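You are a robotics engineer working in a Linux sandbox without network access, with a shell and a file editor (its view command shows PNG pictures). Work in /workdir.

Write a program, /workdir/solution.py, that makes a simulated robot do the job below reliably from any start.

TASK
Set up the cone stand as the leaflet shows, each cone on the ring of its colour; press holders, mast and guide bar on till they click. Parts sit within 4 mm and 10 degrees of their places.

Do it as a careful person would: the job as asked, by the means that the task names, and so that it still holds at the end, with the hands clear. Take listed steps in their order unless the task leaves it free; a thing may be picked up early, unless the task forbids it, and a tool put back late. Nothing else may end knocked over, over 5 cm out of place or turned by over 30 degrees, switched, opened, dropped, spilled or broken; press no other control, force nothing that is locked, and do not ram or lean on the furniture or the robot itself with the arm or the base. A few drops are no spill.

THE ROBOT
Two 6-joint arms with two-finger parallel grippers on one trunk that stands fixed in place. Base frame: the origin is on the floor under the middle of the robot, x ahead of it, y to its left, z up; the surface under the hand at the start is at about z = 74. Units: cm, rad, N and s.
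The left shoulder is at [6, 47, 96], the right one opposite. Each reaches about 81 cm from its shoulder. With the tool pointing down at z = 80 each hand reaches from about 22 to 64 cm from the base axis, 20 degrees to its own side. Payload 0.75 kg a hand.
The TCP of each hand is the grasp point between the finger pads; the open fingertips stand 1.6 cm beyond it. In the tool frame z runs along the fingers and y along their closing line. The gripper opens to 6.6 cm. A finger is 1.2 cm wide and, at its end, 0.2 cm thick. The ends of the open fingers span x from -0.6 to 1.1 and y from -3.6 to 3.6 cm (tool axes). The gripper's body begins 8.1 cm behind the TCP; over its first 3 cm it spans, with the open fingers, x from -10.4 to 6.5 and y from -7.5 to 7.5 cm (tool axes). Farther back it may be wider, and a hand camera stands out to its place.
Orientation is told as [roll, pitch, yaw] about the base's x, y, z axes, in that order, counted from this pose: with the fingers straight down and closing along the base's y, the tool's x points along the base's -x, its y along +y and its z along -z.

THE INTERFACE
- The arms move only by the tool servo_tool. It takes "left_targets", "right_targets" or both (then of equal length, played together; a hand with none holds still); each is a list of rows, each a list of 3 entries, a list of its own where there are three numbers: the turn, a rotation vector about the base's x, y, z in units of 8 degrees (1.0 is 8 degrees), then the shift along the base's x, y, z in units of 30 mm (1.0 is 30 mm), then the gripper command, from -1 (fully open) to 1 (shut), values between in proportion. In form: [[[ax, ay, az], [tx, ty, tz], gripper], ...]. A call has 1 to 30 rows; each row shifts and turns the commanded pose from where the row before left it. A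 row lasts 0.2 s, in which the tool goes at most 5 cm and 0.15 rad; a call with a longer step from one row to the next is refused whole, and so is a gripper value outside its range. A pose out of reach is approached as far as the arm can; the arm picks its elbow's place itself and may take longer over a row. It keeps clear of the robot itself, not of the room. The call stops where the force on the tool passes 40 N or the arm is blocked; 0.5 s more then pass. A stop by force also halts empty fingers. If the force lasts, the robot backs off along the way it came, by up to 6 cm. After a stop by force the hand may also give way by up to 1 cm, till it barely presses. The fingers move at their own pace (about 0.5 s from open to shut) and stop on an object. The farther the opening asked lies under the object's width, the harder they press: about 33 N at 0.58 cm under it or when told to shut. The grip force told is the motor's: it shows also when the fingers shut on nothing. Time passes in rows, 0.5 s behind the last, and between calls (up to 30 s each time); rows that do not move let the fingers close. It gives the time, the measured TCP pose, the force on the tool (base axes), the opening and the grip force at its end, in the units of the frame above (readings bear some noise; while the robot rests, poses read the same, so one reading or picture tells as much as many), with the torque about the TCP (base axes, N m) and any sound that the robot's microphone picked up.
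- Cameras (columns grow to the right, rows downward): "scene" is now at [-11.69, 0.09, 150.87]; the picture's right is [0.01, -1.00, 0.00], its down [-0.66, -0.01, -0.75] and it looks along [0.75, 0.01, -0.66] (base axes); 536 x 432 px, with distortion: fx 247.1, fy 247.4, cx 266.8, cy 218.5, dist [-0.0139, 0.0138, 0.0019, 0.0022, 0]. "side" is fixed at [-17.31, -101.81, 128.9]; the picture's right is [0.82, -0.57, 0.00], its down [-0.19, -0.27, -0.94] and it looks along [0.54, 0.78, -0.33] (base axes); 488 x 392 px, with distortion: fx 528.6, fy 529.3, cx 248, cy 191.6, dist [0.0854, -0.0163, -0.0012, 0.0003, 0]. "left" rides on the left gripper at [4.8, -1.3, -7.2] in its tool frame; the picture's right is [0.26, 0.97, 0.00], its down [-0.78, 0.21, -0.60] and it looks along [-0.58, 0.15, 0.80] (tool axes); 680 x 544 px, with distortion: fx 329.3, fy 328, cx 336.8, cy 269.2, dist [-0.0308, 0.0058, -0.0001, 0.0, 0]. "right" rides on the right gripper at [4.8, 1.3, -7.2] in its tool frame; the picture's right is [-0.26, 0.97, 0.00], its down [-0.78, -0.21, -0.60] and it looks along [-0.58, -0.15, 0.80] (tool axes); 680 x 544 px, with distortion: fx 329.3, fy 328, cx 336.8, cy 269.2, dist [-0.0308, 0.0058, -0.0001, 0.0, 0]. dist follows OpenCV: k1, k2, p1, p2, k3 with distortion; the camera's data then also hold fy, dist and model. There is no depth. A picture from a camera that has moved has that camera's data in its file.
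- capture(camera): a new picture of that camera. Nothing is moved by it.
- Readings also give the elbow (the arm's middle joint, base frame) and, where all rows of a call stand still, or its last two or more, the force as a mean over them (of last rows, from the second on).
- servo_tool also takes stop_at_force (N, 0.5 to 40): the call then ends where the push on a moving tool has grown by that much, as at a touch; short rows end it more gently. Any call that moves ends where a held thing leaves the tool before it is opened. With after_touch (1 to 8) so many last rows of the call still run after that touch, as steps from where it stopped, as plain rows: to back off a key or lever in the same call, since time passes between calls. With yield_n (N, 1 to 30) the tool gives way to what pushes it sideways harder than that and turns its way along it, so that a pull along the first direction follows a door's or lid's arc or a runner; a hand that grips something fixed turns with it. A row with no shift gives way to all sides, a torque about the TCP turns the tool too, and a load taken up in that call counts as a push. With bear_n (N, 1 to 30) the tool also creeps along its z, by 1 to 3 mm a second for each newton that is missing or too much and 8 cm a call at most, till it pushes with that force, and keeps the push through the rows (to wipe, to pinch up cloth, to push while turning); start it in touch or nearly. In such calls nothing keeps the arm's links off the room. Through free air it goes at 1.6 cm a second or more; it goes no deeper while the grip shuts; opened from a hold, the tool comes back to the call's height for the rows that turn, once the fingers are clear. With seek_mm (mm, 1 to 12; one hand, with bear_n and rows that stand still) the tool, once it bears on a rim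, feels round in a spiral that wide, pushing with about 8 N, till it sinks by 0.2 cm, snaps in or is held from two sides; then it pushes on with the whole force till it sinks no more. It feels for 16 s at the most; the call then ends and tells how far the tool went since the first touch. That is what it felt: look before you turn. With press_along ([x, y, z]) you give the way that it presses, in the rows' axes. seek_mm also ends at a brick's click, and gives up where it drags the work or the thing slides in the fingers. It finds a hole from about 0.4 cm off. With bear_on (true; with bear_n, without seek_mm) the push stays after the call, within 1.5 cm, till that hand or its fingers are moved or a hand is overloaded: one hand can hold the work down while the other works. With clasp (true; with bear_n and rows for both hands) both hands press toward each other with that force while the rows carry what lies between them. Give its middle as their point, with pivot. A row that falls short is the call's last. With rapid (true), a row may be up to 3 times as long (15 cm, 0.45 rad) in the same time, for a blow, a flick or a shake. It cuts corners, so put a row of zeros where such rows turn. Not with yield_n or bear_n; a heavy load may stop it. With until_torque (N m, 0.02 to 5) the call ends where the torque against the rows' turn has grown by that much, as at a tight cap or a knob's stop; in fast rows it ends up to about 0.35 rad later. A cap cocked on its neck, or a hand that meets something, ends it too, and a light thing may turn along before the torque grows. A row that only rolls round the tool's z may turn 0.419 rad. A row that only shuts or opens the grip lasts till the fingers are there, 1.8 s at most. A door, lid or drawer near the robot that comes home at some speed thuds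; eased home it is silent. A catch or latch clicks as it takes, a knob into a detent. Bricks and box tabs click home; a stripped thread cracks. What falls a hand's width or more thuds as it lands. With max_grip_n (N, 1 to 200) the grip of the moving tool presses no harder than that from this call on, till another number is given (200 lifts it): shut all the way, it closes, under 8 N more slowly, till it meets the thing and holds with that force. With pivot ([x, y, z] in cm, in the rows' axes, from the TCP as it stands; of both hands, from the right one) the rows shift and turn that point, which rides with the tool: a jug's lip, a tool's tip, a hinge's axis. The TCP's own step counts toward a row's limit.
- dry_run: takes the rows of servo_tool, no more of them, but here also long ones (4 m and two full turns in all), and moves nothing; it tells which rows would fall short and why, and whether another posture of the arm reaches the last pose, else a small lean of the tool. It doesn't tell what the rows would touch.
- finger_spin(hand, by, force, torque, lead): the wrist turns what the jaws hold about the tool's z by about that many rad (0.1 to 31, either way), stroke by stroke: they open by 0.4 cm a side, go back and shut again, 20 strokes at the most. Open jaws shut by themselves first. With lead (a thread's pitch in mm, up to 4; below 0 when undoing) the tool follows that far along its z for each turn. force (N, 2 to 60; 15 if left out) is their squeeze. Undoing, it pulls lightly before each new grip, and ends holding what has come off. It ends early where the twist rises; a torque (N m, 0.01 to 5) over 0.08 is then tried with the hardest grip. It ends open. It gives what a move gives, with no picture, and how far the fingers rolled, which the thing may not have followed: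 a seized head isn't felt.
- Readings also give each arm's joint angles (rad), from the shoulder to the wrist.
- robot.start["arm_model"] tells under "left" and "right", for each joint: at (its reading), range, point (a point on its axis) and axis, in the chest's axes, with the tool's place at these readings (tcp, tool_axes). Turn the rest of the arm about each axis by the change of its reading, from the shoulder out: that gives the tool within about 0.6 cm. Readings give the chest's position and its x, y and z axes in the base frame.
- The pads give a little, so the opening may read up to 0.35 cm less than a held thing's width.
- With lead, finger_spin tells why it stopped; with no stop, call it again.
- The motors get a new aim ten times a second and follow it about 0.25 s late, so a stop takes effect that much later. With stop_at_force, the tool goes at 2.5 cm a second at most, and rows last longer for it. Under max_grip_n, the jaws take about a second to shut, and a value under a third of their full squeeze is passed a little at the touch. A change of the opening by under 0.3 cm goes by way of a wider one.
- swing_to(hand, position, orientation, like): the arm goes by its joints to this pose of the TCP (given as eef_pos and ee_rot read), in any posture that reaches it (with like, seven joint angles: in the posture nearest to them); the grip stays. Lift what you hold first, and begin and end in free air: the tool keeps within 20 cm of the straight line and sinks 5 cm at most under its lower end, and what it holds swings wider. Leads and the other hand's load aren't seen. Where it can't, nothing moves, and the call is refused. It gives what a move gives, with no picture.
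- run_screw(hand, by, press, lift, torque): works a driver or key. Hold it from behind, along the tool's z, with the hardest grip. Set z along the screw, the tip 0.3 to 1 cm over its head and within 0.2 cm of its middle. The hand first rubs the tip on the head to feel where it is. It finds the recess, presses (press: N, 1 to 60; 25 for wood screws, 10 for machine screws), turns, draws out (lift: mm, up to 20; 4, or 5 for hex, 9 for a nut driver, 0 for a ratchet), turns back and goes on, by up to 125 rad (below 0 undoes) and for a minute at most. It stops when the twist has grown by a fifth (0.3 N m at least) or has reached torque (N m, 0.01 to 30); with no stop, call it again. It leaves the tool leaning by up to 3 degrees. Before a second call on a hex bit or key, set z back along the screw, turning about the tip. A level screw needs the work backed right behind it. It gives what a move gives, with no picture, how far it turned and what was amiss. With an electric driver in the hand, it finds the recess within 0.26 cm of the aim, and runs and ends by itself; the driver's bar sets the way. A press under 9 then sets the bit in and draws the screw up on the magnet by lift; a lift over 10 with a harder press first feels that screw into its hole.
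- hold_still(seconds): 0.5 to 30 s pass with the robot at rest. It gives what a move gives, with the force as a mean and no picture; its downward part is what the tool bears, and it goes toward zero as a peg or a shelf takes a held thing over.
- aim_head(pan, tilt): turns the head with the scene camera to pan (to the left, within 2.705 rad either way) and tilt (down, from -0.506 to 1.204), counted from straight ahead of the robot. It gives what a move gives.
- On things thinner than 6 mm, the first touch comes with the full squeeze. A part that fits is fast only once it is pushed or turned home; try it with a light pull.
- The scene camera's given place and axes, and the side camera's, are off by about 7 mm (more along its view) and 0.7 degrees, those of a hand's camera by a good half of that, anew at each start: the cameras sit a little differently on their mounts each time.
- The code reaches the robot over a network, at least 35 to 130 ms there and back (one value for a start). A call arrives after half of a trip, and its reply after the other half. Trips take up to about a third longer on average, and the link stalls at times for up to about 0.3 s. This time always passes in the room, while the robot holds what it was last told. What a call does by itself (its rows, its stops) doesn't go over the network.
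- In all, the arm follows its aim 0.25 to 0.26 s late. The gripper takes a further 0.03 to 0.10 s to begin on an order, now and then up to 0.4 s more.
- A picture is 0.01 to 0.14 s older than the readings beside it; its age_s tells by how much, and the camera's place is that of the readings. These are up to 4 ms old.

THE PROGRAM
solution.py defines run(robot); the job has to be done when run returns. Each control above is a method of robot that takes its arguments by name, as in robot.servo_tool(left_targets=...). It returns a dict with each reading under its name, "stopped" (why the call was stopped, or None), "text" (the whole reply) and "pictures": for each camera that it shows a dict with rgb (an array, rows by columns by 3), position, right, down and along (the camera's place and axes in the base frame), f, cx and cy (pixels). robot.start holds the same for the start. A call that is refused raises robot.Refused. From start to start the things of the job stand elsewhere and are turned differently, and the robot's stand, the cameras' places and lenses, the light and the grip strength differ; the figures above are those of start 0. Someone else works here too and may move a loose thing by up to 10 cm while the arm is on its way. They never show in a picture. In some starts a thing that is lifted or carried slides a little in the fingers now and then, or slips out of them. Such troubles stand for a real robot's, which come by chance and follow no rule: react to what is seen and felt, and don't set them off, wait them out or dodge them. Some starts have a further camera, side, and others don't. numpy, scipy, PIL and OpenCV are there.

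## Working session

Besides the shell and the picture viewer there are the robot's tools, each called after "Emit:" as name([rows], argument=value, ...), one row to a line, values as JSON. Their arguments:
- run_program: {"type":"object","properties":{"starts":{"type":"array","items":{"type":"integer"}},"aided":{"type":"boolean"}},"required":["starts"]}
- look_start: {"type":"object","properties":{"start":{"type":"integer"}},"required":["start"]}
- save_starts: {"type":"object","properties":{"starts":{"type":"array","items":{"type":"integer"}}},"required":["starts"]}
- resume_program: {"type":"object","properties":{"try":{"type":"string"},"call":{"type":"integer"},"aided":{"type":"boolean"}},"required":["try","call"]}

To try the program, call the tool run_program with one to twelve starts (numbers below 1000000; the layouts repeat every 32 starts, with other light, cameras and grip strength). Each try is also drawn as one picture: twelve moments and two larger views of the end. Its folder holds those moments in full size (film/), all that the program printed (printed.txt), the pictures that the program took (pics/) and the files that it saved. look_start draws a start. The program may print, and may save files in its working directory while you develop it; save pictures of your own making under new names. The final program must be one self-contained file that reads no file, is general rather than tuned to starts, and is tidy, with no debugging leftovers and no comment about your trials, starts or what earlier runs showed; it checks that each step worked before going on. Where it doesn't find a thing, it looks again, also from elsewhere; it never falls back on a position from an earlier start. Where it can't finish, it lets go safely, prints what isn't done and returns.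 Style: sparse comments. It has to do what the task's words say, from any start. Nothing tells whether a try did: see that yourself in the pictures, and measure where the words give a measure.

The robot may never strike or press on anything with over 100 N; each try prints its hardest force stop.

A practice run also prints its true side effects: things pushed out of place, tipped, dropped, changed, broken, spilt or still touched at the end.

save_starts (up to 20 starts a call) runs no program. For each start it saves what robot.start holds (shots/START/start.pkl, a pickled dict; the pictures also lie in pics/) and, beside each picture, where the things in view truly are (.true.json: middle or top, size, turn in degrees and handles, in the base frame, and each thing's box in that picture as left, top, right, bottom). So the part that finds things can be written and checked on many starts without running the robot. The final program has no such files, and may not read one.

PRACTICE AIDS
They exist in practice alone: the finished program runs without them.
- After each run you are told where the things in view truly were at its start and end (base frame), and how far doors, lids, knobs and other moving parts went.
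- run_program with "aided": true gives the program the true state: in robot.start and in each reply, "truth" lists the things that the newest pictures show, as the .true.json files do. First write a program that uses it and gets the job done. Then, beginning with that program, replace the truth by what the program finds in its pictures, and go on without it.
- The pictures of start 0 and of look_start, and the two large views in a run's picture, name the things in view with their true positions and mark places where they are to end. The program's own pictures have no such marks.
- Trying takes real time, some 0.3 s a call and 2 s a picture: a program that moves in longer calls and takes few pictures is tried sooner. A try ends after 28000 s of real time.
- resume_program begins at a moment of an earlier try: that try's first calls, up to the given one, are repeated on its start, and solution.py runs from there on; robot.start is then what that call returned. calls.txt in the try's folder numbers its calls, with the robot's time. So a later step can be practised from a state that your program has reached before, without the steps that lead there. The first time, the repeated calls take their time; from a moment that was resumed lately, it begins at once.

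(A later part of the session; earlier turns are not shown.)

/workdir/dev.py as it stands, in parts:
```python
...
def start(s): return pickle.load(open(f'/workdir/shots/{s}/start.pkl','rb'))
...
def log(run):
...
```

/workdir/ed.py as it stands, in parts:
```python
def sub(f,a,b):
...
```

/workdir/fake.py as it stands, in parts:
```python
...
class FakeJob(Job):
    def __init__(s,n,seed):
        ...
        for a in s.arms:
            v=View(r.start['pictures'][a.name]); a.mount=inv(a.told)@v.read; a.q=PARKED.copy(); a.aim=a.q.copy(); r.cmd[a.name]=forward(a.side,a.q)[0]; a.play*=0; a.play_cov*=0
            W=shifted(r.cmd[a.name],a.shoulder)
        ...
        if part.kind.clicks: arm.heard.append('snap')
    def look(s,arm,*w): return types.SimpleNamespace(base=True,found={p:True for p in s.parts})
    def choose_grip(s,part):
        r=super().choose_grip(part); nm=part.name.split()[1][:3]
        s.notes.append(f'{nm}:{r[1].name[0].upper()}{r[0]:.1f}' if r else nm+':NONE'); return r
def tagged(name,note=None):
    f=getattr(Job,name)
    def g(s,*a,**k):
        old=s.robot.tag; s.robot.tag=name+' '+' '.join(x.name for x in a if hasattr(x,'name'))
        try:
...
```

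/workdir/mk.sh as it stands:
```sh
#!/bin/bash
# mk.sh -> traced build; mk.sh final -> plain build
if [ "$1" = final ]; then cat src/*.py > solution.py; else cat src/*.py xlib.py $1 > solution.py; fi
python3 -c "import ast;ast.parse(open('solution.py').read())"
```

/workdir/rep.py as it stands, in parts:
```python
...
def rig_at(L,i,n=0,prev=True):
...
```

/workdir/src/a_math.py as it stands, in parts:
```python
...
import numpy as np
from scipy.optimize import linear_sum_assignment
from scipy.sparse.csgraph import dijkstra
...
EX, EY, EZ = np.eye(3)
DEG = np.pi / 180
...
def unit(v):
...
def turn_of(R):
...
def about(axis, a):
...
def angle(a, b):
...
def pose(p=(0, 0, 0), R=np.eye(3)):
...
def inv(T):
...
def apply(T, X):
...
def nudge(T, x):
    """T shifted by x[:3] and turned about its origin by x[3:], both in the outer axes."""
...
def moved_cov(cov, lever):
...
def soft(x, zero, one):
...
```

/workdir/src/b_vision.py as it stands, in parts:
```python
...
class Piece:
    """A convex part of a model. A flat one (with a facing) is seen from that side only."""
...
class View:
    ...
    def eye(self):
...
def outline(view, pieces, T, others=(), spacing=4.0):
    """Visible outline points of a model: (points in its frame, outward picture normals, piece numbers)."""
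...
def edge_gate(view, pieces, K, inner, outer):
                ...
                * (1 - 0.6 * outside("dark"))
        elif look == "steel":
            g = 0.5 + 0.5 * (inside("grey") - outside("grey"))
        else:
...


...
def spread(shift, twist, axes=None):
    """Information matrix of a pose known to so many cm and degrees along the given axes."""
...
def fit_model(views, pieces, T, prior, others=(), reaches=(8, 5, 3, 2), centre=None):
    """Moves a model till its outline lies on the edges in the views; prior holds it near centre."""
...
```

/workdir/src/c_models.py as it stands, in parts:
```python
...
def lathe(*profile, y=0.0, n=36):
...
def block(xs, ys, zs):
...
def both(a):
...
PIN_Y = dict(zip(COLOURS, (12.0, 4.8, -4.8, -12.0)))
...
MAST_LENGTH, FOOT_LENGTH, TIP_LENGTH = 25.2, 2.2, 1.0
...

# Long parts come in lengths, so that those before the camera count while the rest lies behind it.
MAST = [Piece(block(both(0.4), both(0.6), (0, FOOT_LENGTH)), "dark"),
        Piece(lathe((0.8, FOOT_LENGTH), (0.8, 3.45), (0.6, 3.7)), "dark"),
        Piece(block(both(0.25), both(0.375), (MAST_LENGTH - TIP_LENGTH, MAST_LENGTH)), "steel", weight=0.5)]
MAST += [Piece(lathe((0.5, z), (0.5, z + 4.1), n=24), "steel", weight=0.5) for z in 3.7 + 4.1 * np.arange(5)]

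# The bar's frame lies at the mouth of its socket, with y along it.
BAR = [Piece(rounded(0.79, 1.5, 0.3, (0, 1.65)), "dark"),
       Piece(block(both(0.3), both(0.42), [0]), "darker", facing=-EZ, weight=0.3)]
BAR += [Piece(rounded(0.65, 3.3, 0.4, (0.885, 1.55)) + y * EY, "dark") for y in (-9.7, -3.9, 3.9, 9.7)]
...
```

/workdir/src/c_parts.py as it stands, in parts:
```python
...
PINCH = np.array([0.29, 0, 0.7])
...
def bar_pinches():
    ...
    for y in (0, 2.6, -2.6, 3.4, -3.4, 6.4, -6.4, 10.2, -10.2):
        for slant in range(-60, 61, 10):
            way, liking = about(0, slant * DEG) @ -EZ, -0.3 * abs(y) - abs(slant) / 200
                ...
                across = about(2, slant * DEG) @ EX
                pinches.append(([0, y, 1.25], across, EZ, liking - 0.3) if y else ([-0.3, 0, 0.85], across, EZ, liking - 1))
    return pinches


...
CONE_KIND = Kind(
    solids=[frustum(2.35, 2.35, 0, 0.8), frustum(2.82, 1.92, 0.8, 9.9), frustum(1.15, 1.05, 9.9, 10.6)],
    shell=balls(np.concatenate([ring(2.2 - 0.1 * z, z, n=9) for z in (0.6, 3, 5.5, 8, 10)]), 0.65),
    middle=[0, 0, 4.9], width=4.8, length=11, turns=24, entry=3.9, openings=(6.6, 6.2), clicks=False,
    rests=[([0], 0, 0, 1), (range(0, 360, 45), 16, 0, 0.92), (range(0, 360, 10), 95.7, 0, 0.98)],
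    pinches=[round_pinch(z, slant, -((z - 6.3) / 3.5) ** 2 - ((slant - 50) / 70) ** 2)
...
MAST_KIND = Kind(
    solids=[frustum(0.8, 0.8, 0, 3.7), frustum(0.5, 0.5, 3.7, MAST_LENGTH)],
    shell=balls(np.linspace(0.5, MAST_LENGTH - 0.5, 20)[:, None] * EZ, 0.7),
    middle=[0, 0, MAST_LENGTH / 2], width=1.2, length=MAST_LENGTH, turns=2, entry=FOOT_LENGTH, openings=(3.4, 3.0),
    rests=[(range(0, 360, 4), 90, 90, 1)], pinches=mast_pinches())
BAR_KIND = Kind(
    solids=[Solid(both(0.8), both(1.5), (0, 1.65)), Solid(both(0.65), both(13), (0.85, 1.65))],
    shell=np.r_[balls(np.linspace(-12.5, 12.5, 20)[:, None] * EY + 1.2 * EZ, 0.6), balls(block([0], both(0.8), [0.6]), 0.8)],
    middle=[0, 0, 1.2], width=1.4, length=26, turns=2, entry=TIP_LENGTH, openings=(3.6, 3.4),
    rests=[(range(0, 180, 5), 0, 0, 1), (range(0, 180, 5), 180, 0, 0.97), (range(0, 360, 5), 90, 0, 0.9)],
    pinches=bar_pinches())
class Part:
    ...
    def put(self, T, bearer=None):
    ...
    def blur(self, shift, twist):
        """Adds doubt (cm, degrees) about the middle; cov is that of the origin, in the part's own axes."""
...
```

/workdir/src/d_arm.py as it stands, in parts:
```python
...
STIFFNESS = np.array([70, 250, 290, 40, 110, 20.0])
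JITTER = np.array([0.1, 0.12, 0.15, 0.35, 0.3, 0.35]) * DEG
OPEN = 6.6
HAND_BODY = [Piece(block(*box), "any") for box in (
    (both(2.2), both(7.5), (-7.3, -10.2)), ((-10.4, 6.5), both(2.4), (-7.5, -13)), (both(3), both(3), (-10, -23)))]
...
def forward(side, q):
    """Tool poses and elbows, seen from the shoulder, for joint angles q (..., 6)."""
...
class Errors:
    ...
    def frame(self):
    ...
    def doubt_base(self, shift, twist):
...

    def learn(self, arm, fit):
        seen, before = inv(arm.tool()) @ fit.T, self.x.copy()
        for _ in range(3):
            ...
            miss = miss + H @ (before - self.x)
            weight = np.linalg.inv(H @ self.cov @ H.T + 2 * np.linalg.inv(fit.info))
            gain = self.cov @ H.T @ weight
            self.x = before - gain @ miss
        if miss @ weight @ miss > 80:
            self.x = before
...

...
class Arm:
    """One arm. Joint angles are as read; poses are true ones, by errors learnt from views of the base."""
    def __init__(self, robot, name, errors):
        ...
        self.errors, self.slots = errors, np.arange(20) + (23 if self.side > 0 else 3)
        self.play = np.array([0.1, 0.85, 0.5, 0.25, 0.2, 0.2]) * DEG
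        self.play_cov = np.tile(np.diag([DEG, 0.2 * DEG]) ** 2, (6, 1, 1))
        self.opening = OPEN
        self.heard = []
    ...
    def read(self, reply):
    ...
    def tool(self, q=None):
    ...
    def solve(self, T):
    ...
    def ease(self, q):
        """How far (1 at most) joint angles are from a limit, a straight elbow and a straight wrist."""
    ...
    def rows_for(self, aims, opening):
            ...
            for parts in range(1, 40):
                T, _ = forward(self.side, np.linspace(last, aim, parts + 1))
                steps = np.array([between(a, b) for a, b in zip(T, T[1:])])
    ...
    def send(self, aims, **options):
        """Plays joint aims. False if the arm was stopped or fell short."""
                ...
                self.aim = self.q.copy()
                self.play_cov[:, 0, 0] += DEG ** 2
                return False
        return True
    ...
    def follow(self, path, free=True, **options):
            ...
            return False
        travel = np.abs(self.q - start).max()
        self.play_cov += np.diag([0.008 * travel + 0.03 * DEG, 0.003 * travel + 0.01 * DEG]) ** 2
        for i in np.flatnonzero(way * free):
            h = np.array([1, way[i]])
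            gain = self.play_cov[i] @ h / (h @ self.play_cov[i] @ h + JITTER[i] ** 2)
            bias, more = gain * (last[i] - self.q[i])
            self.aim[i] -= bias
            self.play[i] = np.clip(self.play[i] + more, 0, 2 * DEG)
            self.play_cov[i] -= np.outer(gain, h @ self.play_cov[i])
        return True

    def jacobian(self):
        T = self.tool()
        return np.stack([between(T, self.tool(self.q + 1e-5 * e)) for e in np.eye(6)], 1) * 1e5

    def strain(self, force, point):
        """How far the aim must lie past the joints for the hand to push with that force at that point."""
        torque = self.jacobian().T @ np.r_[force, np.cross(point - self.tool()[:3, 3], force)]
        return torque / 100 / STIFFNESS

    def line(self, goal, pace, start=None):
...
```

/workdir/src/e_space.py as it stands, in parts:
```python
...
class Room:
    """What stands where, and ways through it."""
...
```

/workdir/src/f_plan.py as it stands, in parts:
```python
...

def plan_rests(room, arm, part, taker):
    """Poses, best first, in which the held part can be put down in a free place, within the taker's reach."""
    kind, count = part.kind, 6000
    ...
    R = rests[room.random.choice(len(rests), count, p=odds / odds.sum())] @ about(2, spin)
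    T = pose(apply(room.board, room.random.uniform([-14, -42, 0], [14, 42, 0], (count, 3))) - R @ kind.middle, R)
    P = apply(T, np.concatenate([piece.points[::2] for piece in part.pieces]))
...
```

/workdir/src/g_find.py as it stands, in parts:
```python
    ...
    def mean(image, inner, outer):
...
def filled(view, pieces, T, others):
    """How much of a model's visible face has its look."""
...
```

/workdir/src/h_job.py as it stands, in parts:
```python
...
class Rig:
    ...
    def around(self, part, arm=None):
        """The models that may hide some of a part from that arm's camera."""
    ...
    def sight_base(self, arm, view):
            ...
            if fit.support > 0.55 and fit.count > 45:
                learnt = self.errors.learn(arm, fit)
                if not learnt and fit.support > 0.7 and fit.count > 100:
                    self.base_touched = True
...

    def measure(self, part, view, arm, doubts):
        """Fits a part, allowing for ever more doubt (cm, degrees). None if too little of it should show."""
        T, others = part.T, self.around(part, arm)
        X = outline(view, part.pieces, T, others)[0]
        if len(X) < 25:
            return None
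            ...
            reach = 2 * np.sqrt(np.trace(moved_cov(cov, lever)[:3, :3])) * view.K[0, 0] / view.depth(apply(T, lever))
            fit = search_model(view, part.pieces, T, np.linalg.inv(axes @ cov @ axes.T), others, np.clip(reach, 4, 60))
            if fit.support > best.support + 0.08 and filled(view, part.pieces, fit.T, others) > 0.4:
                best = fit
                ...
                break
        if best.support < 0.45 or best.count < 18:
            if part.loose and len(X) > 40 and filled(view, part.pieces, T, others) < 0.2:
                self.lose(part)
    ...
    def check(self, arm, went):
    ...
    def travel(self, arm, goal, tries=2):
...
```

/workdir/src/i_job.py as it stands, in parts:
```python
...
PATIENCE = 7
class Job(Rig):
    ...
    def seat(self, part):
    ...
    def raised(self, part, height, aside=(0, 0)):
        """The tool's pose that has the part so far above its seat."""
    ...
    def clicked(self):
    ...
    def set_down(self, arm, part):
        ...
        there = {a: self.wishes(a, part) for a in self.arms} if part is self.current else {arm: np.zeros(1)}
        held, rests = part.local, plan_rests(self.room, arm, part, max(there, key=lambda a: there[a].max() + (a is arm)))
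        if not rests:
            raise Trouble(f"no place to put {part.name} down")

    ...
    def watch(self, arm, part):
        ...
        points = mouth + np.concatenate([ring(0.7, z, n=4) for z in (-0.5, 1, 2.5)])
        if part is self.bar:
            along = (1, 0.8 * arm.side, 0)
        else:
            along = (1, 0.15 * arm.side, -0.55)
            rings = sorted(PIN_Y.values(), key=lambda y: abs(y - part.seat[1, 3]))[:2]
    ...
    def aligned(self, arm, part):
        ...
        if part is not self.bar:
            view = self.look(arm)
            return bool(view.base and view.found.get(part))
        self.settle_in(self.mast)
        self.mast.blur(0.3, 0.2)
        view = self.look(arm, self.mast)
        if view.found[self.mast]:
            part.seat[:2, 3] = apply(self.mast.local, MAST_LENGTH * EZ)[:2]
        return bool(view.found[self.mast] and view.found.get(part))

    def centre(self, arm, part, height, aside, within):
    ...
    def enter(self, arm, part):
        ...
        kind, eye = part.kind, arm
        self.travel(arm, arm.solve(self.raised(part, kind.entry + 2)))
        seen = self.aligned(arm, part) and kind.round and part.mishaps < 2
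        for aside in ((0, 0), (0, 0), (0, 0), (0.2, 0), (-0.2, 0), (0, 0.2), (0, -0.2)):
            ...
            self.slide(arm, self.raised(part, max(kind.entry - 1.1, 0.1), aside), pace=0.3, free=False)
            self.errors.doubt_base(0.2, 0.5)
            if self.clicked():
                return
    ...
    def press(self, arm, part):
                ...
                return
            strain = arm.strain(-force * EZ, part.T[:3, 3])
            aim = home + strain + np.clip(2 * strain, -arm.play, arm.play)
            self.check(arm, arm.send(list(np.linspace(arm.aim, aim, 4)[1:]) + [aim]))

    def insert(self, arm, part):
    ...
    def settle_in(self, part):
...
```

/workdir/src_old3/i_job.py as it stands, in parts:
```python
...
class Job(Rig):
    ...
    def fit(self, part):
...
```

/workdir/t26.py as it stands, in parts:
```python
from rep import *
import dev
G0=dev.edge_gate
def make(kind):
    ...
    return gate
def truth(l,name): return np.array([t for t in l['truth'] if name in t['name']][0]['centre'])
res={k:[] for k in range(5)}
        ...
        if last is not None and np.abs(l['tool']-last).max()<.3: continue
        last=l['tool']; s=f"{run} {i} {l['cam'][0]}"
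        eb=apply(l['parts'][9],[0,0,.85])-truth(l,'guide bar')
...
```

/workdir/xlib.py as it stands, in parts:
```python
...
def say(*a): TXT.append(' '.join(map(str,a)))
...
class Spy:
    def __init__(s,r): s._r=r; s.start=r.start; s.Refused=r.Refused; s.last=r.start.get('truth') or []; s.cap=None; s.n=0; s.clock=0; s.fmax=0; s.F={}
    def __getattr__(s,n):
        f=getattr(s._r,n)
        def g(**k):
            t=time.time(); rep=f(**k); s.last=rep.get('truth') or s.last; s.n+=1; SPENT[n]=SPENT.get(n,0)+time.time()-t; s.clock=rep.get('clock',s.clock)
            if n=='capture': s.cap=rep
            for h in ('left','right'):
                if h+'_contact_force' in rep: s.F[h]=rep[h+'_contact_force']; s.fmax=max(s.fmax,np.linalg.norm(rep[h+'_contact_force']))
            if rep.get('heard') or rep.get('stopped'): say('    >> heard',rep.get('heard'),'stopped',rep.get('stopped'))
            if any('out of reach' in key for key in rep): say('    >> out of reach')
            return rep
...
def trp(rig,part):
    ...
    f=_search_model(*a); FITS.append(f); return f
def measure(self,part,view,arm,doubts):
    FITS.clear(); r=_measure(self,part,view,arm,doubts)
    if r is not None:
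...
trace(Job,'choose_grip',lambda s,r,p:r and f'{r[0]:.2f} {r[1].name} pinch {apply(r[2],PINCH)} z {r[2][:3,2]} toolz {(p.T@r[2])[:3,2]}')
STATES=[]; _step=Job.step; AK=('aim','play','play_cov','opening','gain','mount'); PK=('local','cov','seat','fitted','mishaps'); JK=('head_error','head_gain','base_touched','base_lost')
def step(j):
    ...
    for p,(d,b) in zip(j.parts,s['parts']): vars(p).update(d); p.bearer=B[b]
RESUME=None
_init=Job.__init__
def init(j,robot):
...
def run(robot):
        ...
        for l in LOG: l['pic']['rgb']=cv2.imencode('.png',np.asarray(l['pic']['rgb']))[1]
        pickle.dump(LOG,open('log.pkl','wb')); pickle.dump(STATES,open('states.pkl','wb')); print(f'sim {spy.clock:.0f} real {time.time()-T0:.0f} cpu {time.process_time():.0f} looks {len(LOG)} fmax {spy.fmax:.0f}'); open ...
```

View /workdir/v/a.png

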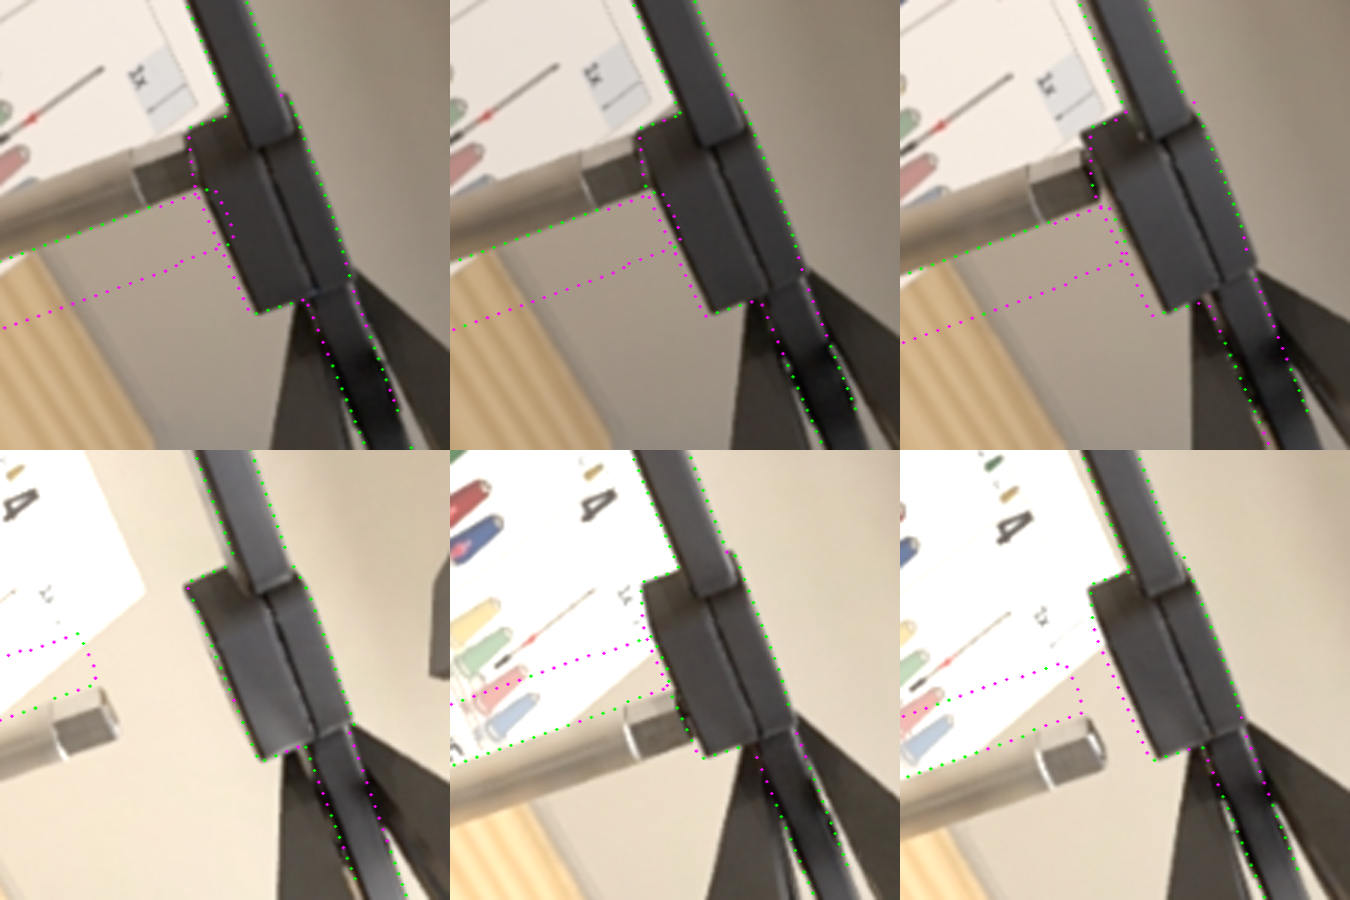

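```bash
cd /workdir && cat > t27.py <<'E'
from rep import *
import dev
exec(open('t26.py').read().split('def truth')[0].split('import dev')[1])
def tru(l,name): return [t for t in l['truth'] if name in t['name']][0]
rng=np.random.default_rng(0)
print('lying mast')
for run,n in (('017',0),('020',14)):
    L=log(run); c=0
    for i,l in enumerate(L):
        if l['tool'] is None or l['parts'][8] is None or l['parts'][8][2,3]>78 or abs(l['parts'][8][2,2])>.1 or not any('mast' in t['name'] for t in l['truth']): continue
        s=f'{run} {i}'
        for k in (0,1,2):
            dev.edge_gate=make(k); j,arm,v=rig_at(L,i,n,False); m=j.mast; T0=m.T.copy()
            if len(outline(v,MAST,T0,j.around(m,arm))[0])<100: break
            errs=[];sup=[]
            for t in range(4):
                m.put(nudge(T0,np.r_[np.random.default_rng(t).normal(size=3)*[.5,.5,.15],0,0,0])); m.cov=None; m.blur(.35,4)
                r=j.measure(m,v,arm,[(.3,2),(.9,10)])
                if not r: errs.append(9); continue
                errs.append(np.linalg.norm(apply(m.T,[0,0,12])-apply(T0,[0,0,12]))); sup.append(fit_model([v],MAST,m.T,spread(.01,.01),j.around(m,arm),(2,)).support)
            s+=f' | {np.round(errs,1)} {np.mean(sup):.2f}'
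        else: print(s); c+=1
        if c>7: break
dev.edge_gate=G0
print('bar roll')
for run,n,ids in (('019',0,(71,72,73,74,75,76,80,86,88)),('020',14,(68,69,70,71,72,73,76,83))):
    L=log(run)
    for i in ids:
        l=L[i]; j,arm,v=rig_at(L,i,n,False); b=j.bar; T0=b.T; s=f"{run} {i} {l['cam'][0]} true {tru(l,'guide bar')['tilt']} elev {np.degrees(np.arctan2(*apply(inv(T0),v.eye)[[2,0]])):.0f}"
        for a in (-12,-6,0,6,12):
            T=T0@pose([0,0,1.2])@pose(R=about(1,a*DEG))@pose([0,0,-1.2]); f=fit_model([v],BAR,T,spread(.5,10),j.around(b,arm),(5,3,2,2,2))
            s+=f" | {np.degrees(angle(f.T[:3,2],EZ)):.0f} {np.degrees(turn_of(T0[:3,:3].T@f.T[:3,:3])[1]):+.0f} {f.support:.2f}"
        print(s,f"sd {np.degrees(np.sqrt(f.T[:3,1]@np.linalg.inv(f.info)[3:,3:]@f.T[:3,1])):.1f}")
E
python3 t27.py 2>&1 | tail -40 | cut -c1-200
```

```text
lying mast
017 6 | [0.1 0.1 0.1 0.1] 0.90 | [0.5 0.5 0.6 1.3] 0.79 | [0.5 0.5 0.6 1.3] 0.80
017 21 | [0.1 0.3 0.1 1. ] 0.87 | [0.5 0.5 0.6 1.7] 0.56 | [0.5 0.5 0.6 1.4] 0.55
017 33 | [0.  0.4 0.1 9. ] 0.98 | [0.  0.5 0.1 3.2] 0.89 | [0.  0.5 0.1 3.2] 0.92
017 34 | [0.  0.2 0.1 9. ] 0.98 | [0.  0.5 0.1 3.1] 0.89 | [0.  0.4 0.1 3. ] 0.91
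017 39 | [0.  0.  0.  1.4] 0.82 | [0.8 0.7 0.7 0.8] 0.82 | [0.7 0.7 0.7 1.4] 0.76
017 40 | [0.  0.  0.  1.4] 0.83 | [0.8 0.8 0.8 0.8] 0.81 | [0.6 0.8 0.8 1.5] 0.79
017 48 | [0.  0.  0.  0.1] 0.92 | [0.  0.  0.  1.5] 0.85 | [0.  0.  0.  1.5] 0.87
017 49 | [0.  0.  0.  0.1] 0.92 | [0.  0.  0.  2.3] 0.86 | [0.  0.  0.  2.3] 0.87
020 2 | [0.3 0.4 0.2 1.2] 0.91 | [0.6 0.8 0.6 1.4] 0.60 | [0.6 0.8 0.6 1.4] 0.63
020 3 | [0.  0.2 0.1 1.3] 0.85 | [0.6 0.7 0.7 9. ] 0.51 | [0.6 0.7 0.7 1.4] 0.49
020 4 | [0.2 0.3 0.2 0.9] 0.95 | [0.2 0.4 0.2 9. ] 0.75 | [0.2 0.5 0.2 9. ] 0.75
020 6 | [0.1 0.2 0.1 0.3] 0.77 | [0.5 0.7 0.6 1.3] 0.60 | [0.5 0.7 0.6 0.9] 0.59
020 30 | [0.  0.4 0.  0.9] 0.86 | [1.6 2.2 1.8 9. ] 0.58 | [1.7 2.2 1.6 9. ] 0.60
020 31 | [0.  0.4 0.1 1. ] 0.83 | [1.7 2.2 1.9 2.8] 0.54 | [1.8 2.1 1.5 9. ] 0.56
020 49 | [0.  0.1 0.1 1. ] 0.90 | [0.6 0.6 0.6 1. ] 0.64 | [0.6 0.6 0.6 1. ] 0.65
020 50 | [0.  0.1 0.1 1. ] 0.91 | [1.6 0.6 1.6 1.8] 0.68 | [1.6 0.6 1.5 1.8] 0.71
bar roll
019 71 l true 5 elev 84 | 5 -2 0.71 | 6 -2 0.73 | 6 -1 0.73 | 6 -1 0.74 | 6 -1 0.73 sd 0.6
019 72 r true 5 elev 171 | 2 -6 0.89 | 2 -3 0.90 | 2 -3 0.88 | 18 +13 0.90 | 18 +13 0.89 sd 1.2
019 73 r true 5 elev 163 | 4 -5 0.86 | 4 -5 0.86 | 2 -2 0.84 | 3 +0 0.81 | 23 +21 0.61 sd 0.7
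019 74 r true 2 elev 163 | 6 -5 0.89 | 6 -5 0.86 | 2 +1 0.78 | 2 +1 0.78 | 21 +21 0.67 sd 0.7
019 75 l true 3 elev 172 | 6 -4 0.83 | 6 -4 0.83 | 3 -0 0.82 | 6 +8 0.92 | 9 +10 0.84 sd 1.0
019 76 l true 4 elev 168 | 3 -0 0.87 | 3 -0 0.86 | 3 -0 0.86 | 4 +4 0.83 | 11 +12 0.89 sd 1.3
019 80 l true 7 elev 168 | 2 -0 0.87 | 2 -0 0.86 | 2 -0 0.87 | 5 +6 0.79 | 12 +13 0.88 sd 1.3
019 86 l true 14 elev 165 | 6 -2 0.76 | 6 -2 0.76 | 6 -2 0.77 | 6 -1 0.75 | 19 +23 0.77 sd 1.0
019 88 r true 15 elev 145 | 8 +0 0.78 | 8 +0 0.80 | 8 +0 0.77 | 6 +2 0.69 | 6 +2 0.73 sd 0.7
020 68 l true 27 elev 95 | 27 +0 0.92 | 27 +0 0.91 | 27 +0 0.91 | 27 +0 0.91 | 27 +0 0.91 sd 0.5
020 69 r true 27 elev 171 | 27 -3 0.95 | 27 -3 0.96 | 26 -2 0.94 | 30 +12 0.94 | 30 +12 0.93 sd 1.2
020 70 r true 26 elev 160 | 26 -1 0.88 | 26 -0 0.87 | 26 -0 0.87 | 26 -0 0.87 | 26 +10 0.64 sd 0.5
020 71 r true 8 elev 159 | 1 -0 0.85 | 1 -0 0.85 | 1 -0 0.85 | 1 -0 0.85 | 1 +0 0.87 sd 0.8
020 72 l true 7 elev -180 | 7 -11 0.89 | 4 +0 0.92 | 4 +1 0.91 | 5 +1 0.91 | 5 +1 0.91 sd 0.9
020 73 l true 4 elev 168 | 2 -0 0.93 | 2 -0 0.92 | 2 -0 0.93 | 2 -0 0.92 | 14 +15 0.94 sd 1.2
020 76 l true 6 elev 169 | 3 -1 0.91 | 3 -1 0.90 | 3 -1 0.90 | 5 +7 0.79 | 11 +13 0.96 sd 0.9
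020 83 r true 10 elev 158 | 2 -4 0.67 | 4 +0 0.83 | 4 +1 0.83 | 4 +1 0.84 | 4 +1 0.84 sd 0.8
```

```bash
cd /workdir && cp -r src src_old4 && cat > /tmp/e.py <<'E'
from ed import sub
sub('src/b_vision.py','''        elif look == "steel":''','''        elif look == "mirror":
            g = 0.25 + 0.75 * soft(outside("level") - inside("level"), 0.02, 0.2)
        elif look == "steel":''')
sub('src/c_models.py','''# Long parts come in lengths, so that those before the camera count while the rest lies behind it.
MAST = [Piece(block(both(0.4), both(0.6), (0, FOOT_LENGTH)), "dark"),
        Piece(lathe((0.8, FOOT_LENGTH), (0.8, 3.45), (0.6, 3.7)), "dark"),
        Piece(block(both(0.25), both(0.375), (MAST_LENGTH - TIP_LENGTH, MAST_LENGTH)), "steel", weight=0.5)]
MAST += [Piece(lathe((0.5, z), (0.5, z + 4.1), n=24), "steel", weight=0.5) for z in 3.7 + 4.1 * np.arange(5)]
''','''# Long parts come in lengths, so that those before the camera count while the rest lies behind it.
# The steel mast looks grey where it lies; upright, it mirrors the table.
MAST, UPRIGHT_MAST = (
    [Piece(block(both(0.4), both(0.6), (0, FOOT_LENGTH)), "dark"),
     Piece(lathe((0.8, FOOT_LENGTH), (0.8, 3.45), (0.6, 3.7)), "dark"),
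     Piece(block(both(0.25), both(0.375), (MAST_LENGTH - TIP_LENGTH, MAST_LENGTH)), look, weight=0.5)]
    + [Piece(lathe((0.5, z), (0.5, z + 4.1), n=24), look, weight=0.5) for z in 3.7 + 4.1 * np.arange(5)]
    for look in ("steel", "mirror"))
''')
f='src/h_job.py'
sub(f,'''        X = outline(view, part.pieces, T, others)[0]
        if len(X) < 25:''','''        pieces = UPRIGHT_MAST if part is self.mast and T[2, 2] > 0.9 else part.pieces
        X = outline(view, pieces, T, others)[0]
        if len(X) < 25:''')
sub(f,'''fit = search_model(view, part.pieces, T, np''','''fit = search_model(view, pieces, T, np''')
sub(f,'''filled(view, part.pieces, fit.T, others) > 0.4:''','''filled(view, pieces, fit.T, others) > 0.4:''')
sub(f,'''filled(view, part.pieces, T, others) < 0.2:''','''filled(view, pieces, T, others) < 0.2:''')
sub(f,'''                learnt = self.errors.learn(arm, fit)
                if not learnt and''','''                doubt = 2 * np.linalg.inv(fit.info) + moved_cov(np.linalg.inv(spread(0.025, 0.12)), -B[:3, :3] @ X.mean(0))
                learnt = self.errors.learn(arm, fit.T, doubt)
                if not learnt and''')
sub(f,'''                    learnt = self.errors.learn(arm, fit)
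''','''                    learnt = self.errors.learn(arm, fit.T, doubt)
''')
f='src/d_arm.py'
sub(f,'''    def learn(self, arm, fit):
        seen, before = inv(arm.tool()) @ fit.T, self.x.copy()''','''    def learn(self, arm, base, doubt):
        seen, before = inv(arm.tool()) @ base, self.x.copy()''')
sub(f,'''H @ self.cov @ H.T + 2 * np.linalg.inv(fit.info))''','''H @ self.cov @ H.T + doubt)''')
sub(f,'''miss @ weight @ miss > 80''','''miss @ weight @ miss > 50''')
sub(f,'''        self.play = np.array([0.1, 0.85, 0.5, 0.25, 0.2, 0.2]) * DEG
        self.play_cov = np.tile(np.diag([DEG, 0.2 * DEG]) ** 2, (6, 1, 1))
''','''        self.sag, self.play = np.zeros(6), np.array([0.1, 0.85, 0.5, 0.25, 0.2, 0.2]) * DEG
        self.drive_cov = np.diag(np.r_[UNSURE_COMMAND, [0.3 * DEG] * 6, [0.2 * DEG] * 6]) ** 2
''')
sub(f,'''OPEN = 6.6
''','''UNSURE_COMMAND = np.r_[[0.5] * 3, [0.7 * DEG] * 3]
OPEN = 6.6
''')
sub(f,'''T, _ = forward(self.side, np.linspace(last, aim, parts + 1))''','''T, _ = forward(self.side, np.linspace(last, aim, parts + 1) - self.sag)''')
sub(f,'''                self.play_cov[:, 0, 0] += DEG ** 2
''','''                self.drive_cov[:6, :6] += np.diag(UNSURE_COMMAND) ** 2
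''')
sub(f,'''        travel = np.abs(self.q - start).max()
        self.play_cov += np.diag([0.008 * travel + 0.03 * DEG, 0.003 * travel + 0.01 * DEG]) ** 2
        for i in np.flatnonzero(way * free):
            h = np.array([1, way[i]])
            gain = self.play_cov[i] @ h / (h @ self.play_cov[i] @ h + JITTER[i] ** 2)
            bias, more = gain * (last[i] - self.q[i])
            self.aim[i] -= bias
            self.play[i] = np.clip(self.play[i] + more, 0, 2 * DEG)
            self.play_cov[i] -= np.outer(gain, h @ self.play_cov[i])
        return True
''','''        travel = np.abs(self.q - start).max()
        self.drive_cov += np.diag(np.repeat([0, 0.005 * travel + 0.03 * DEG, 0.003 * travel + 0.01 * DEG], 6)) ** 2
        if free and way.any():
            self.learn_drive(self.q - last, way)
        return True

    def learn_drive(self, miss, way):
        """A Kalman step for where the commanded pose truly stands, and for each joint's sag and play."""
        command = np.linalg.solve(self.jacobian(), block_diag(np.eye(3), self.told[:3, :3]))
        H = np.c_[command, np.eye(6), -np.diag(way)][way != 0]
        gain = self.drive_cov @ H.T @ np.linalg.inv(H @ self.drive_cov @ H.T + np.diag(JITTER[way != 0]) ** 2)
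        offset, sag, play = (gain @ miss[way != 0]).reshape(3, 6)
        self.aim, self.sag = self.aim + command @ offset + sag, self.sag + sag
        self.play = np.clip(self.play + play, 0, 2 * DEG)
        self.drive_cov = self.drive_cov - gain @ H @ self.drive_cov
''')
sub(f,'''    def strain(self, force, point):
        """How far the aim must lie past the joints for the hand to push with that force at that point."""
        torque = self.jacobian().T @ np.r_[force, np.cross(point - self.tool()[:3, 3], force)]
        return torque / 100 / STIFFNESS
''','''    def push(self, q, force, point):
        """Aims so far past the joints q that the hand, if held up there, bears straight down on the point."""
        strain = self.jacobian().T @ np.r_[EZ, np.cross(point - self.tool()[:3, 3], EZ)] * -force / 100 / STIFFNESS
        aim = q + strain + np.clip(2 * strain, -self.play, self.play)
        return self.send(list(np.linspace(self.aim, aim, 4)[1:]) + [aim])
''')
sub('src/a_math.py','from scipy.optimize','from scipy.linalg import block_diag\nfrom scipy.optimize')
f='src/i_job.py'
sub(f,'''            strain = arm.strain(-force * EZ, part.T[:3, 3])
            aim = home + strain + np.clip(2 * strain, -arm.play, arm.play)
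            self.check(arm, arm.send(list(np.linspace(arm.aim, aim, 4)[1:]) + [aim]))
''','''            self.check(arm, arm.push(home, force, part.T[:3, 3]))
''')
sub(f,'''            self.errors.doubt_base(0.2, 0.5)
            if self.clicked():''','''            for force in (4, 8):
                if not self.clicked() and self.offset(part)[2] > kind.entry - 0.6:
                    self.check(arm, arm.push(arm.q, force, part.T[:3, 3]))
            self.errors.doubt_base(0.15, 0.4)
            if self.clicked():''')
sub(f,'''along = (1, 0.8 * arm.side, 0)''','''along = (1, 0.8 * arm.side, -0.65)''')
sub(f,'''        self.settle_in(self.mast)
        self.mast.blur(0.3, 0.2)
        view = self.look(arm, self.mast)
        if view.found[self.mast]:
            part.seat[:2, 3] = apply(self.mast.local, MAST_LENGTH * EZ)[:2]
        return bool(view.found[self.mast] and view.found.get(part))
''','''        view = self.look(arm)
        seen = self.measure(self.mast, view, arm, [(0.2, 0.1), (0.5, 0.1)], 0.68)
        part.seat[:2, 3] = apply(self.mast.local, MAST_LENGTH * EZ)[:2]
        return bool(seen and view.found.get(part))
''')
sub(f,'''        self.travel(arm, arm.solve(self.raised(part, kind.entry + 2)))
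''','''        if part is self.bar:
            self.settle_in(self.mast)
        self.travel(arm, arm.solve(self.raised(part, kind.entry + 2)))
''')
f='src/h_job.py'
sub(f,'''def measure(self, part, view, arm, doubts):''','''def measure(self, part, view, arm, doubts, needed=0.45):''')
sub(f,'''if best.support < 0.45 or best.count < 18:''','''if best.support < needed or best.count < 18:''')
sub('src/c_parts.py','across, EZ, liking - 0.3) if y else ([-0.3, 0, 0.85], across, EZ, liking - 1))','across, EZ, liking - 2) if y else ([-0.3, 0, 0.85], across, EZ, liking - 1.5))')
sub('src/c_parts.py','for slant in range(-60, 61, 10):','for slant in range(-70, 71, 10):')
f='src/f_plan.py'
sub(f,'''def plan_rests(room, arm, part, taker):
    """Poses, best first, in which the held part can be put down in a free place, within the taker's reach."""''','''def plan_rests(room, arm, part, taker, lean):
    """Poses, best first, in which the held part can be put down in a free place, within the taker's reach."""''')
sub(f,'''    T = pose(apply(room.board, room''','''    R = Rotation.from_rotvec(lean * unit(room.random.normal(size=(count, 3)))).as_matrix() @ R
    T = pose(apply(room.board, room''')
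f='src/i_job.py'
sub(f,'''        held, rests = part.local, plan_rests(self.room, arm, part, max(there, key=lambda a: there[a].max() + (a is arm)))
        if not rests:
            raise''','''        held, taker = part.local, max(there, key=lambda a: there[a].max() + (a is arm))
        for lean in (0, 0.25, 0.5, 0.9):
            rests = plan_rests(self.room, arm, part, taker, lean)
            if rests:
                break
        else:
            raise''')
# tracing
sub('xlib.py','def measure(self,part,view,arm,doubts):\n    FITS.clear(); r=_measure(self,part,view,arm,doubts)','def measure(self,part,view,arm,*doubts):\n    FITS.clear(); r=_measure(self,part,view,arm,*doubts)\n    if part.fitted and FITS: say("        seated",short(part),r,[round(f.support,2) for f in FITS],trp(self,part))')
sub('xlib.py',"AK=('aim','play','play_cov',","AK=('aim','play','sag','drive_cov',")
sub('xlib.py','''RESUME=None
''','''RESUME=None; PATIENCE=2; MOVES=[]; _ld=Arm.learn_drive; _push=Arm.push
def learn_drive(a,miss,way):
    MOVES.append(dict(side=a.side,call=a.robot.n,q=a.q.copy(),miss=miss,way=way,sag=a.sag,play=a.play,aim=a.aim.copy(),load=a.load and a.load.name,cmd=a.robot.cmd[a.name].copy(),resets=a.robot.resets[a.name],J=a.jacobian())); _ld(a,miss,way)
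def push(a,q,force,point):
    z=a.tool()[:3,3]; r=_push(a,q,force,point); say(f'    push {force}: F {a.robot.F[a.name]} moved {a.tool()[:3,3]-z}'); return r
Arm.learn_drive=learn_drive; Arm.push=push
''')
sub('xlib.py',"pickle.dump(STATES,open('states.pkl','wb'));","pickle.dump(STATES,open('states.pkl','wb')); pickle.dump(MOVES,open('moves.pkl','wb'));")
sub('xlib.py','s.fmax=0; s.F={}\n','''s.fmax=0; s.F={}; s.resets={'left':0,'right':0}; s.cmd={h:pose(r.start[h+'_eef_pos'],Rotation.from_euler('xyz',r.start[h+'_ee_rot']).as_matrix()@np.diag([-1.,1,-1])) for h in s.resets}\n''')
sub('xlib.py',"            if n=='capture': s.cap=rep\n","""            if n=='capture': s.cap=rep
            for h in s.cmd:
                for rv,tv,_ in k.get(h+'_targets',()): s.cmd[h]=nudge(s.cmd[h],np.r_[np.array(tv)*3,np.array(rv)*8*DEG])
                if h+'_targets' in k and (rep.get('stopped') or any('out of reach' in key for key in rep)): s.resets[h]+=1
""")
sub('fake.py','a.play*=0; a.play_cov*=0','a.play*=0; a.learn_drive=lambda *x:0')
sub('fake.py',"    def look(s,arm,*w):","    def measure(s,*a): return True\n    def look(s,arm,*w):")
sub('fake.py',"""if r else nm+':NONE'); return r""","""if r else nm+':NONE'); return r
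    def enter(s,arm,part):
        if part.kind is BAR_KIND or part.kind is MAST_KIND:
            g=inv(part.local); s.notes.append(f"[{apply(g,PINCH)[1+(part.kind is MAST_KIND)]:.0f}{'x' if abs(g[2,1])>.9 else ''},{np.degrees(angle(g[:3,2],-EZ)):.0f},e{arm.ease(arm.solve(s.raised(part,1))):.1f}]")
        return super().enter(arm,part)""")
E
python3 /tmp/e.py; ./fall.sh 0 | sed 's/OK .* mas:/OK mas:/'
```

```text
0 [58.   0.5] OK mas:R3.5 [16,75,e0.3] gui:L1.1 HAND [-3x,90,e1.0] | (0.3, 'take left the guide bar') sim 480 cpu 9
1 [43.  -9.5] OK mas:R4.4 [14,55,e1.0] gui:R4.7 [0,20,e1.0] | (-0.04, 'insert right the guide bar') sim 445 cpu 16
2 [53.  -4.5] OK mas:R4.6 [14,55,e1.0] gui:R3.2 [-3,40,e0.6] | (0.28, 'take right the guide bar') sim 473 cpu 10
3 [48.   5.5] OK mas:R4.6 [14,55,e1.0] gui:L3.7 [-3,30,e1.0] | (0.25, 'take left the guide bar') sim 446 cpu 9
4 [53.  -4.5] OK mas:R4.6 [14,55,e1.0] gui:L0.9 [-10,50,e1.0] | (0.36, 'take right the mast') sim 430 cpu 9
5 [48.   0.5] OK mas:R4.6 [14,55,e1.0] gui:L4.1 [3,40,e1.0] | (0.36, 'take right the mast') sim 441 cpu 11
6 [58.   0.5] OK mas:R3.5 [16,75,e0.3] gui:R1.0 HAND [-6,70,e1.0] | (0.13, 'take right the guide bar') sim 500 cpu 11
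7 [53.   5.5] OK mas:R4.0 [16,65,e0.6] gui:L3.7 [3,40,e0.8] | (0.34, 'take right the mast') sim 436 cpu 8
8 [53.   5.5] OK mas:R4.0 [17,65,e0.6] gui:L3.7 [3,40,e0.8] | (0.04, 'take right the yellow cone') sim 450 cpu 8
9 [53.  -9.5] OK mas:R4.6 [14,55,e1.0] gui:R3.7 [-3,40,e1.0] | (0.27, 'take right the blue cone arm') sim 423 cpu 8
10 [48.  -9.5] OK mas:R4.6 [14,55,e1.0] gui:R4.3 [0,30,e1.0] | (-0.03, 'insert right the guide bar') sim 397 cpu 11
11 [58.  -4.5] OK mas:R4.2 [16,65,e0.7] gui:R1.9 [6,60,e0.9] | (0.34, 'take right the mast') sim 418 cpu 12
12 [53.  -4.5] OK mas:R4.6 [14,55,e1.0] gui:R3.1 [3,40,e0.6] | (0.27, 'take right the blue cone arm') sim 453 cpu 9
13 [53.   5.5] OK mas:R4.0 [17,65,e0.6] gui:L3.4 [-3,40,e0.8] | (0.31, 'take left the guide bar') sim 427 cpu 7
14 [58.   5.5] OK mas:L2.2 [16,90,e1.0] gui:L1.0 [10,50,e0.8] | (0.31, 'take left the guide bar') sim 403 cpu 14
15 [53.   0.5] OK mas:R4.5 [14,55,e0.9] gui:R-9.7 DOWN gui:R2.4 [6,50,e1.0] | (-0.21, 'take right the guide bar') sim 446 cpu 12
16 [53.   0.5] OK mas:R4.5 [14,55,e0.9] gui:L2.8 [6,50,e1.0] | (0.31, 'take left the guide bar') sim 411 cpu 10
17 [53.   0.5] OK mas:R4.5 [14,55,e0.9] gui:L-9.0 DOWN gui:L2.9 [6,50,e1.0] | (0.16, 'take left the guide bar') sim 435 cpu 11
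18 [53.   5.5] OK mas:R4.0 [16,65,e0.6] gui:L3.7 [3,40,e0.8] | (0.34, 'take right the mast') sim 394 cpu 8
19 [53.   5.5] OK mas:R4.0 [16,65,e0.6] gui:L3.7 [3,40,e0.8] | (0.34, 'take right the mast') sim 406 cpu 8
20 [48.   0.5] OK mas:R4.6 [14,55,e1.0] gui:L2.7 [-0,40,e0.7] | (-0.01, 'insert left the guide bar') sim 409 cpu 12
21 [58.   0.5] OK mas:R3.5 [16,75,e0.3] gui:L1.1 HAND [-6,70,e0.9] | (0.27, 'take left the yellow cone arm') sim 440 cpu 8
22 [53.  -4.5] OK mas:R4.6 [14,55,e1.0] gui:R3.5 [-3,40,e0.6] | (0.36, 'take right the mast') sim 432 cpu 9
23 [53.   5.5] OK mas:R4.0 [17,65,e0.6] gui:L3.7 [3,40,e0.8] | (0.34, 'take right the mast') sim 404 cpu 7
24 [53.   5.5] OK mas:R4.0 [16,65,e0.6] gui:L3.7 [3,40,e0.8] | (0.34, 'take right the mast') sim 475 cpu 9
25 [53.   0.5] OK mas:R4.5 [14,55,e0.9] gui:L2.8 [6,50,e1.0] | (0.31, 'take left the guide bar') sim 408 cpu 8
26 [53.  -4.5] OK mas:R4.6 [14,55,e1.0] gui:R0.3 [-3,40,e0.6] | (-0.21, 'take right the guide bar') sim 424 cpu 8
27 [53.   5.5] OK mas:R4.0 [16,65,e0.6] gui:L3.7 [3,40,e0.8] | (0.34, 'take right the mast') sim 446 cpu 12
28 [53.  10.5] OK mas:L3.4 [19,90,e1.0] gui:L-9.4 DOWN gui:L4.0 [3,40,e1.0] | (-0.07, 'take left the guide bar') sim 437 cpu 9
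29 [53.   5.5] OK mas:R4.0 [16,65,e0.6] gui:R1.2 HAND [3,50,e1.0] | (-0.09, 'take right the yellow cone') sim 508 cpu 10
30 [53.   5.5] OK mas:R4.0 [16,65,e0.6] gui:L3.7 [3,40,e0.8] | (0.34, 'take right the mast') sim 438 cpu 8
31 [48.   5.5] OK mas:R4.6 [14,55,e1.0] gui:L4.2 [0,40,e1.0] | (-0.01, 'insert left the guide bar') sim 438 cpu 11
```

```bash
cd /workdir && cat > skip.py <<'E'

# dev: mast and bar only, with phantom cones as obstacles
_i2=Job.__init__; _ob=Room.obstacles
def init2(j,robot): _i2(j,robot); j.stages=j.stages[2:]; j.review=lambda:True
def obstacles(s,without=()): return _ob(s,without)+([(CONE_KIND.solids,s.errors.frame()@pose([0,y,.28])) for y in PIN_Y.values()] if s.board is not None else [])
Job.__init__=init2; Room.obstacles=obstacles
E
./mk.sh skip.py
```

```text
(no output)
```

Emit:
run_program(starts=[0,14], aided=true)

```text
start 0: the program ran to its end; ended at 235 s after 90 calls; force stops 0; side effects: none; picture: runs/021_start0/film.png
truly, at the start (base frame, cm): overlock cone middle [43.2, -35.3, 79.3], turned 91.0 degrees; overlock cone middle [52.7, 30.9, 80.6], turned -54.0 degrees; overlock cone middle [54.6, -34.8, 79.3], turned 179.0 degrees; overlock cone middle [40.7, 39.7, 76.3], turned -165.0 degrees; cone holder middle [64.0, 32.7, 77.0], turned -106.0 degrees; cone holder middle [41.8, 21.5, 77.4], turned 23.0 degrees; cone holder middle [42.5, -24.0, 77.4], turned -57.0 degrees; cone holder middle [65.0, -27.4, 77.4], turned -111.0 degrees; stand mast middle [47.5, 0.6, 76.6], turned -116.0 degrees; guide bar middle [41.7, 0.5, 76.3], turned -90.0 degrees; cone stand board middle [52.5, 0.5, 75.3], turned -90.0 degrees; stand base middle [58.0, 0.5, 78.3], turned -90.0 degrees
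truly, at the end (base frame, cm): overlock cone middle [43.2, -35.3, 79.3], turned 91.0 degrees; overlock cone middle [52.7, 30.9, 80.6], turned -54.0 degrees; overlock cone middle [54.6, -34.8, 79.3], turned 179.0 degrees; overlock cone middle [40.7, 39.7, 76.3], turned -165.0 degrees; cone holder middle [64.0, 32.7, 77.0], turned -106.0 degrees; cone holder middle [41.8, 21.5, 77.4], turned 23.0 degrees; cone holder middle [42.5, -24.0, 77.4], turned -57.0 degrees; cone holder middle [65.0, -27.4, 77.4], turned -111.0 degrees; stand mast middle [58.0, 0.5, 90.3], turned 90.0 degrees; guide bar middle [58.0, 0.5, 102.8], turned -90.0 degrees
Not fitted: a holder, a holder, a holder, a holder, the yellow cone, the green cone, the red cone, the blue cone
sim 235 real 327 cpu 19 looks 24 fmax 10

start 14: the program ran to its end; ended at 304 s after 144 calls; force stops 0; side effects: none; picture: runs/021_start14/film.png
truly, at the start (base frame, cm): overlock cone middle [55.9, -14.7, 80.6], turned 90.0 degrees; overlock cone middle [52.8, 39.8, 79.3], turned 28.0 degrees; overlock cone middle [40.6, -12.4, 80.6], turned -147.0 degrees; overlock cone middle [43.6, 27.1, 80.6], turned 68.0 degrees; cone holder middle [37.7, 38.4, 76.8], turned -35.0 degrees; cone holder middle [55.8, 25.1, 77.4], turned 177.0 degrees; cone holder middle [35.7, -20.6, 76.8], turned -70.0 degrees; cone holder middle [47.3, -28.0, 76.1], turned 34.0 degrees; stand mast middle [47.5, 5.6, 76.6], turned -110.0 degrees; guide bar middle [37.7, 6.5, 76.1], turned -90.0 degrees; cone stand board middle [52.5, 5.5, 75.3], turned -90.0 degrees; stand base middle [58.0, 5.5, 78.3], turned -90.0 degrees
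truly, at the end (base frame, cm): overlock cone middle [55.9, -14.7, 80.6], turned 90.0 degrees; overlock cone middle [52.8, 39.8, 79.3], turned 28.0 degrees; overlock cone middle [40.6, -12.4, 80.6], turned -147.0 degrees; overlock cone middle [43.6, 27.1, 80.6], turned 68.0 degrees; cone holder middle [37.7, 38.4, 76.8], turned -35.0 degrees; cone holder middle [55.8, 25.1, 77.4], turned 177.0 degrees; cone holder middle [35.7, -20.6, 76.8], turned -70.0 degrees; cone holder middle [47.3, -28.0, 76.1], turned 34.0 degrees; stand mast middle [58.0, 5.5, 90.3], turned 90.0 degrees; guide bar middle [58.0, 5.5, 102.8], turned -90.0 degrees
Not fitted: a holder, a holder, a holder, a holder, the yellow cone, the green cone, the red cone, the blue cone
sim 304 real 450 cpu 25 looks 36 fmax 14
```

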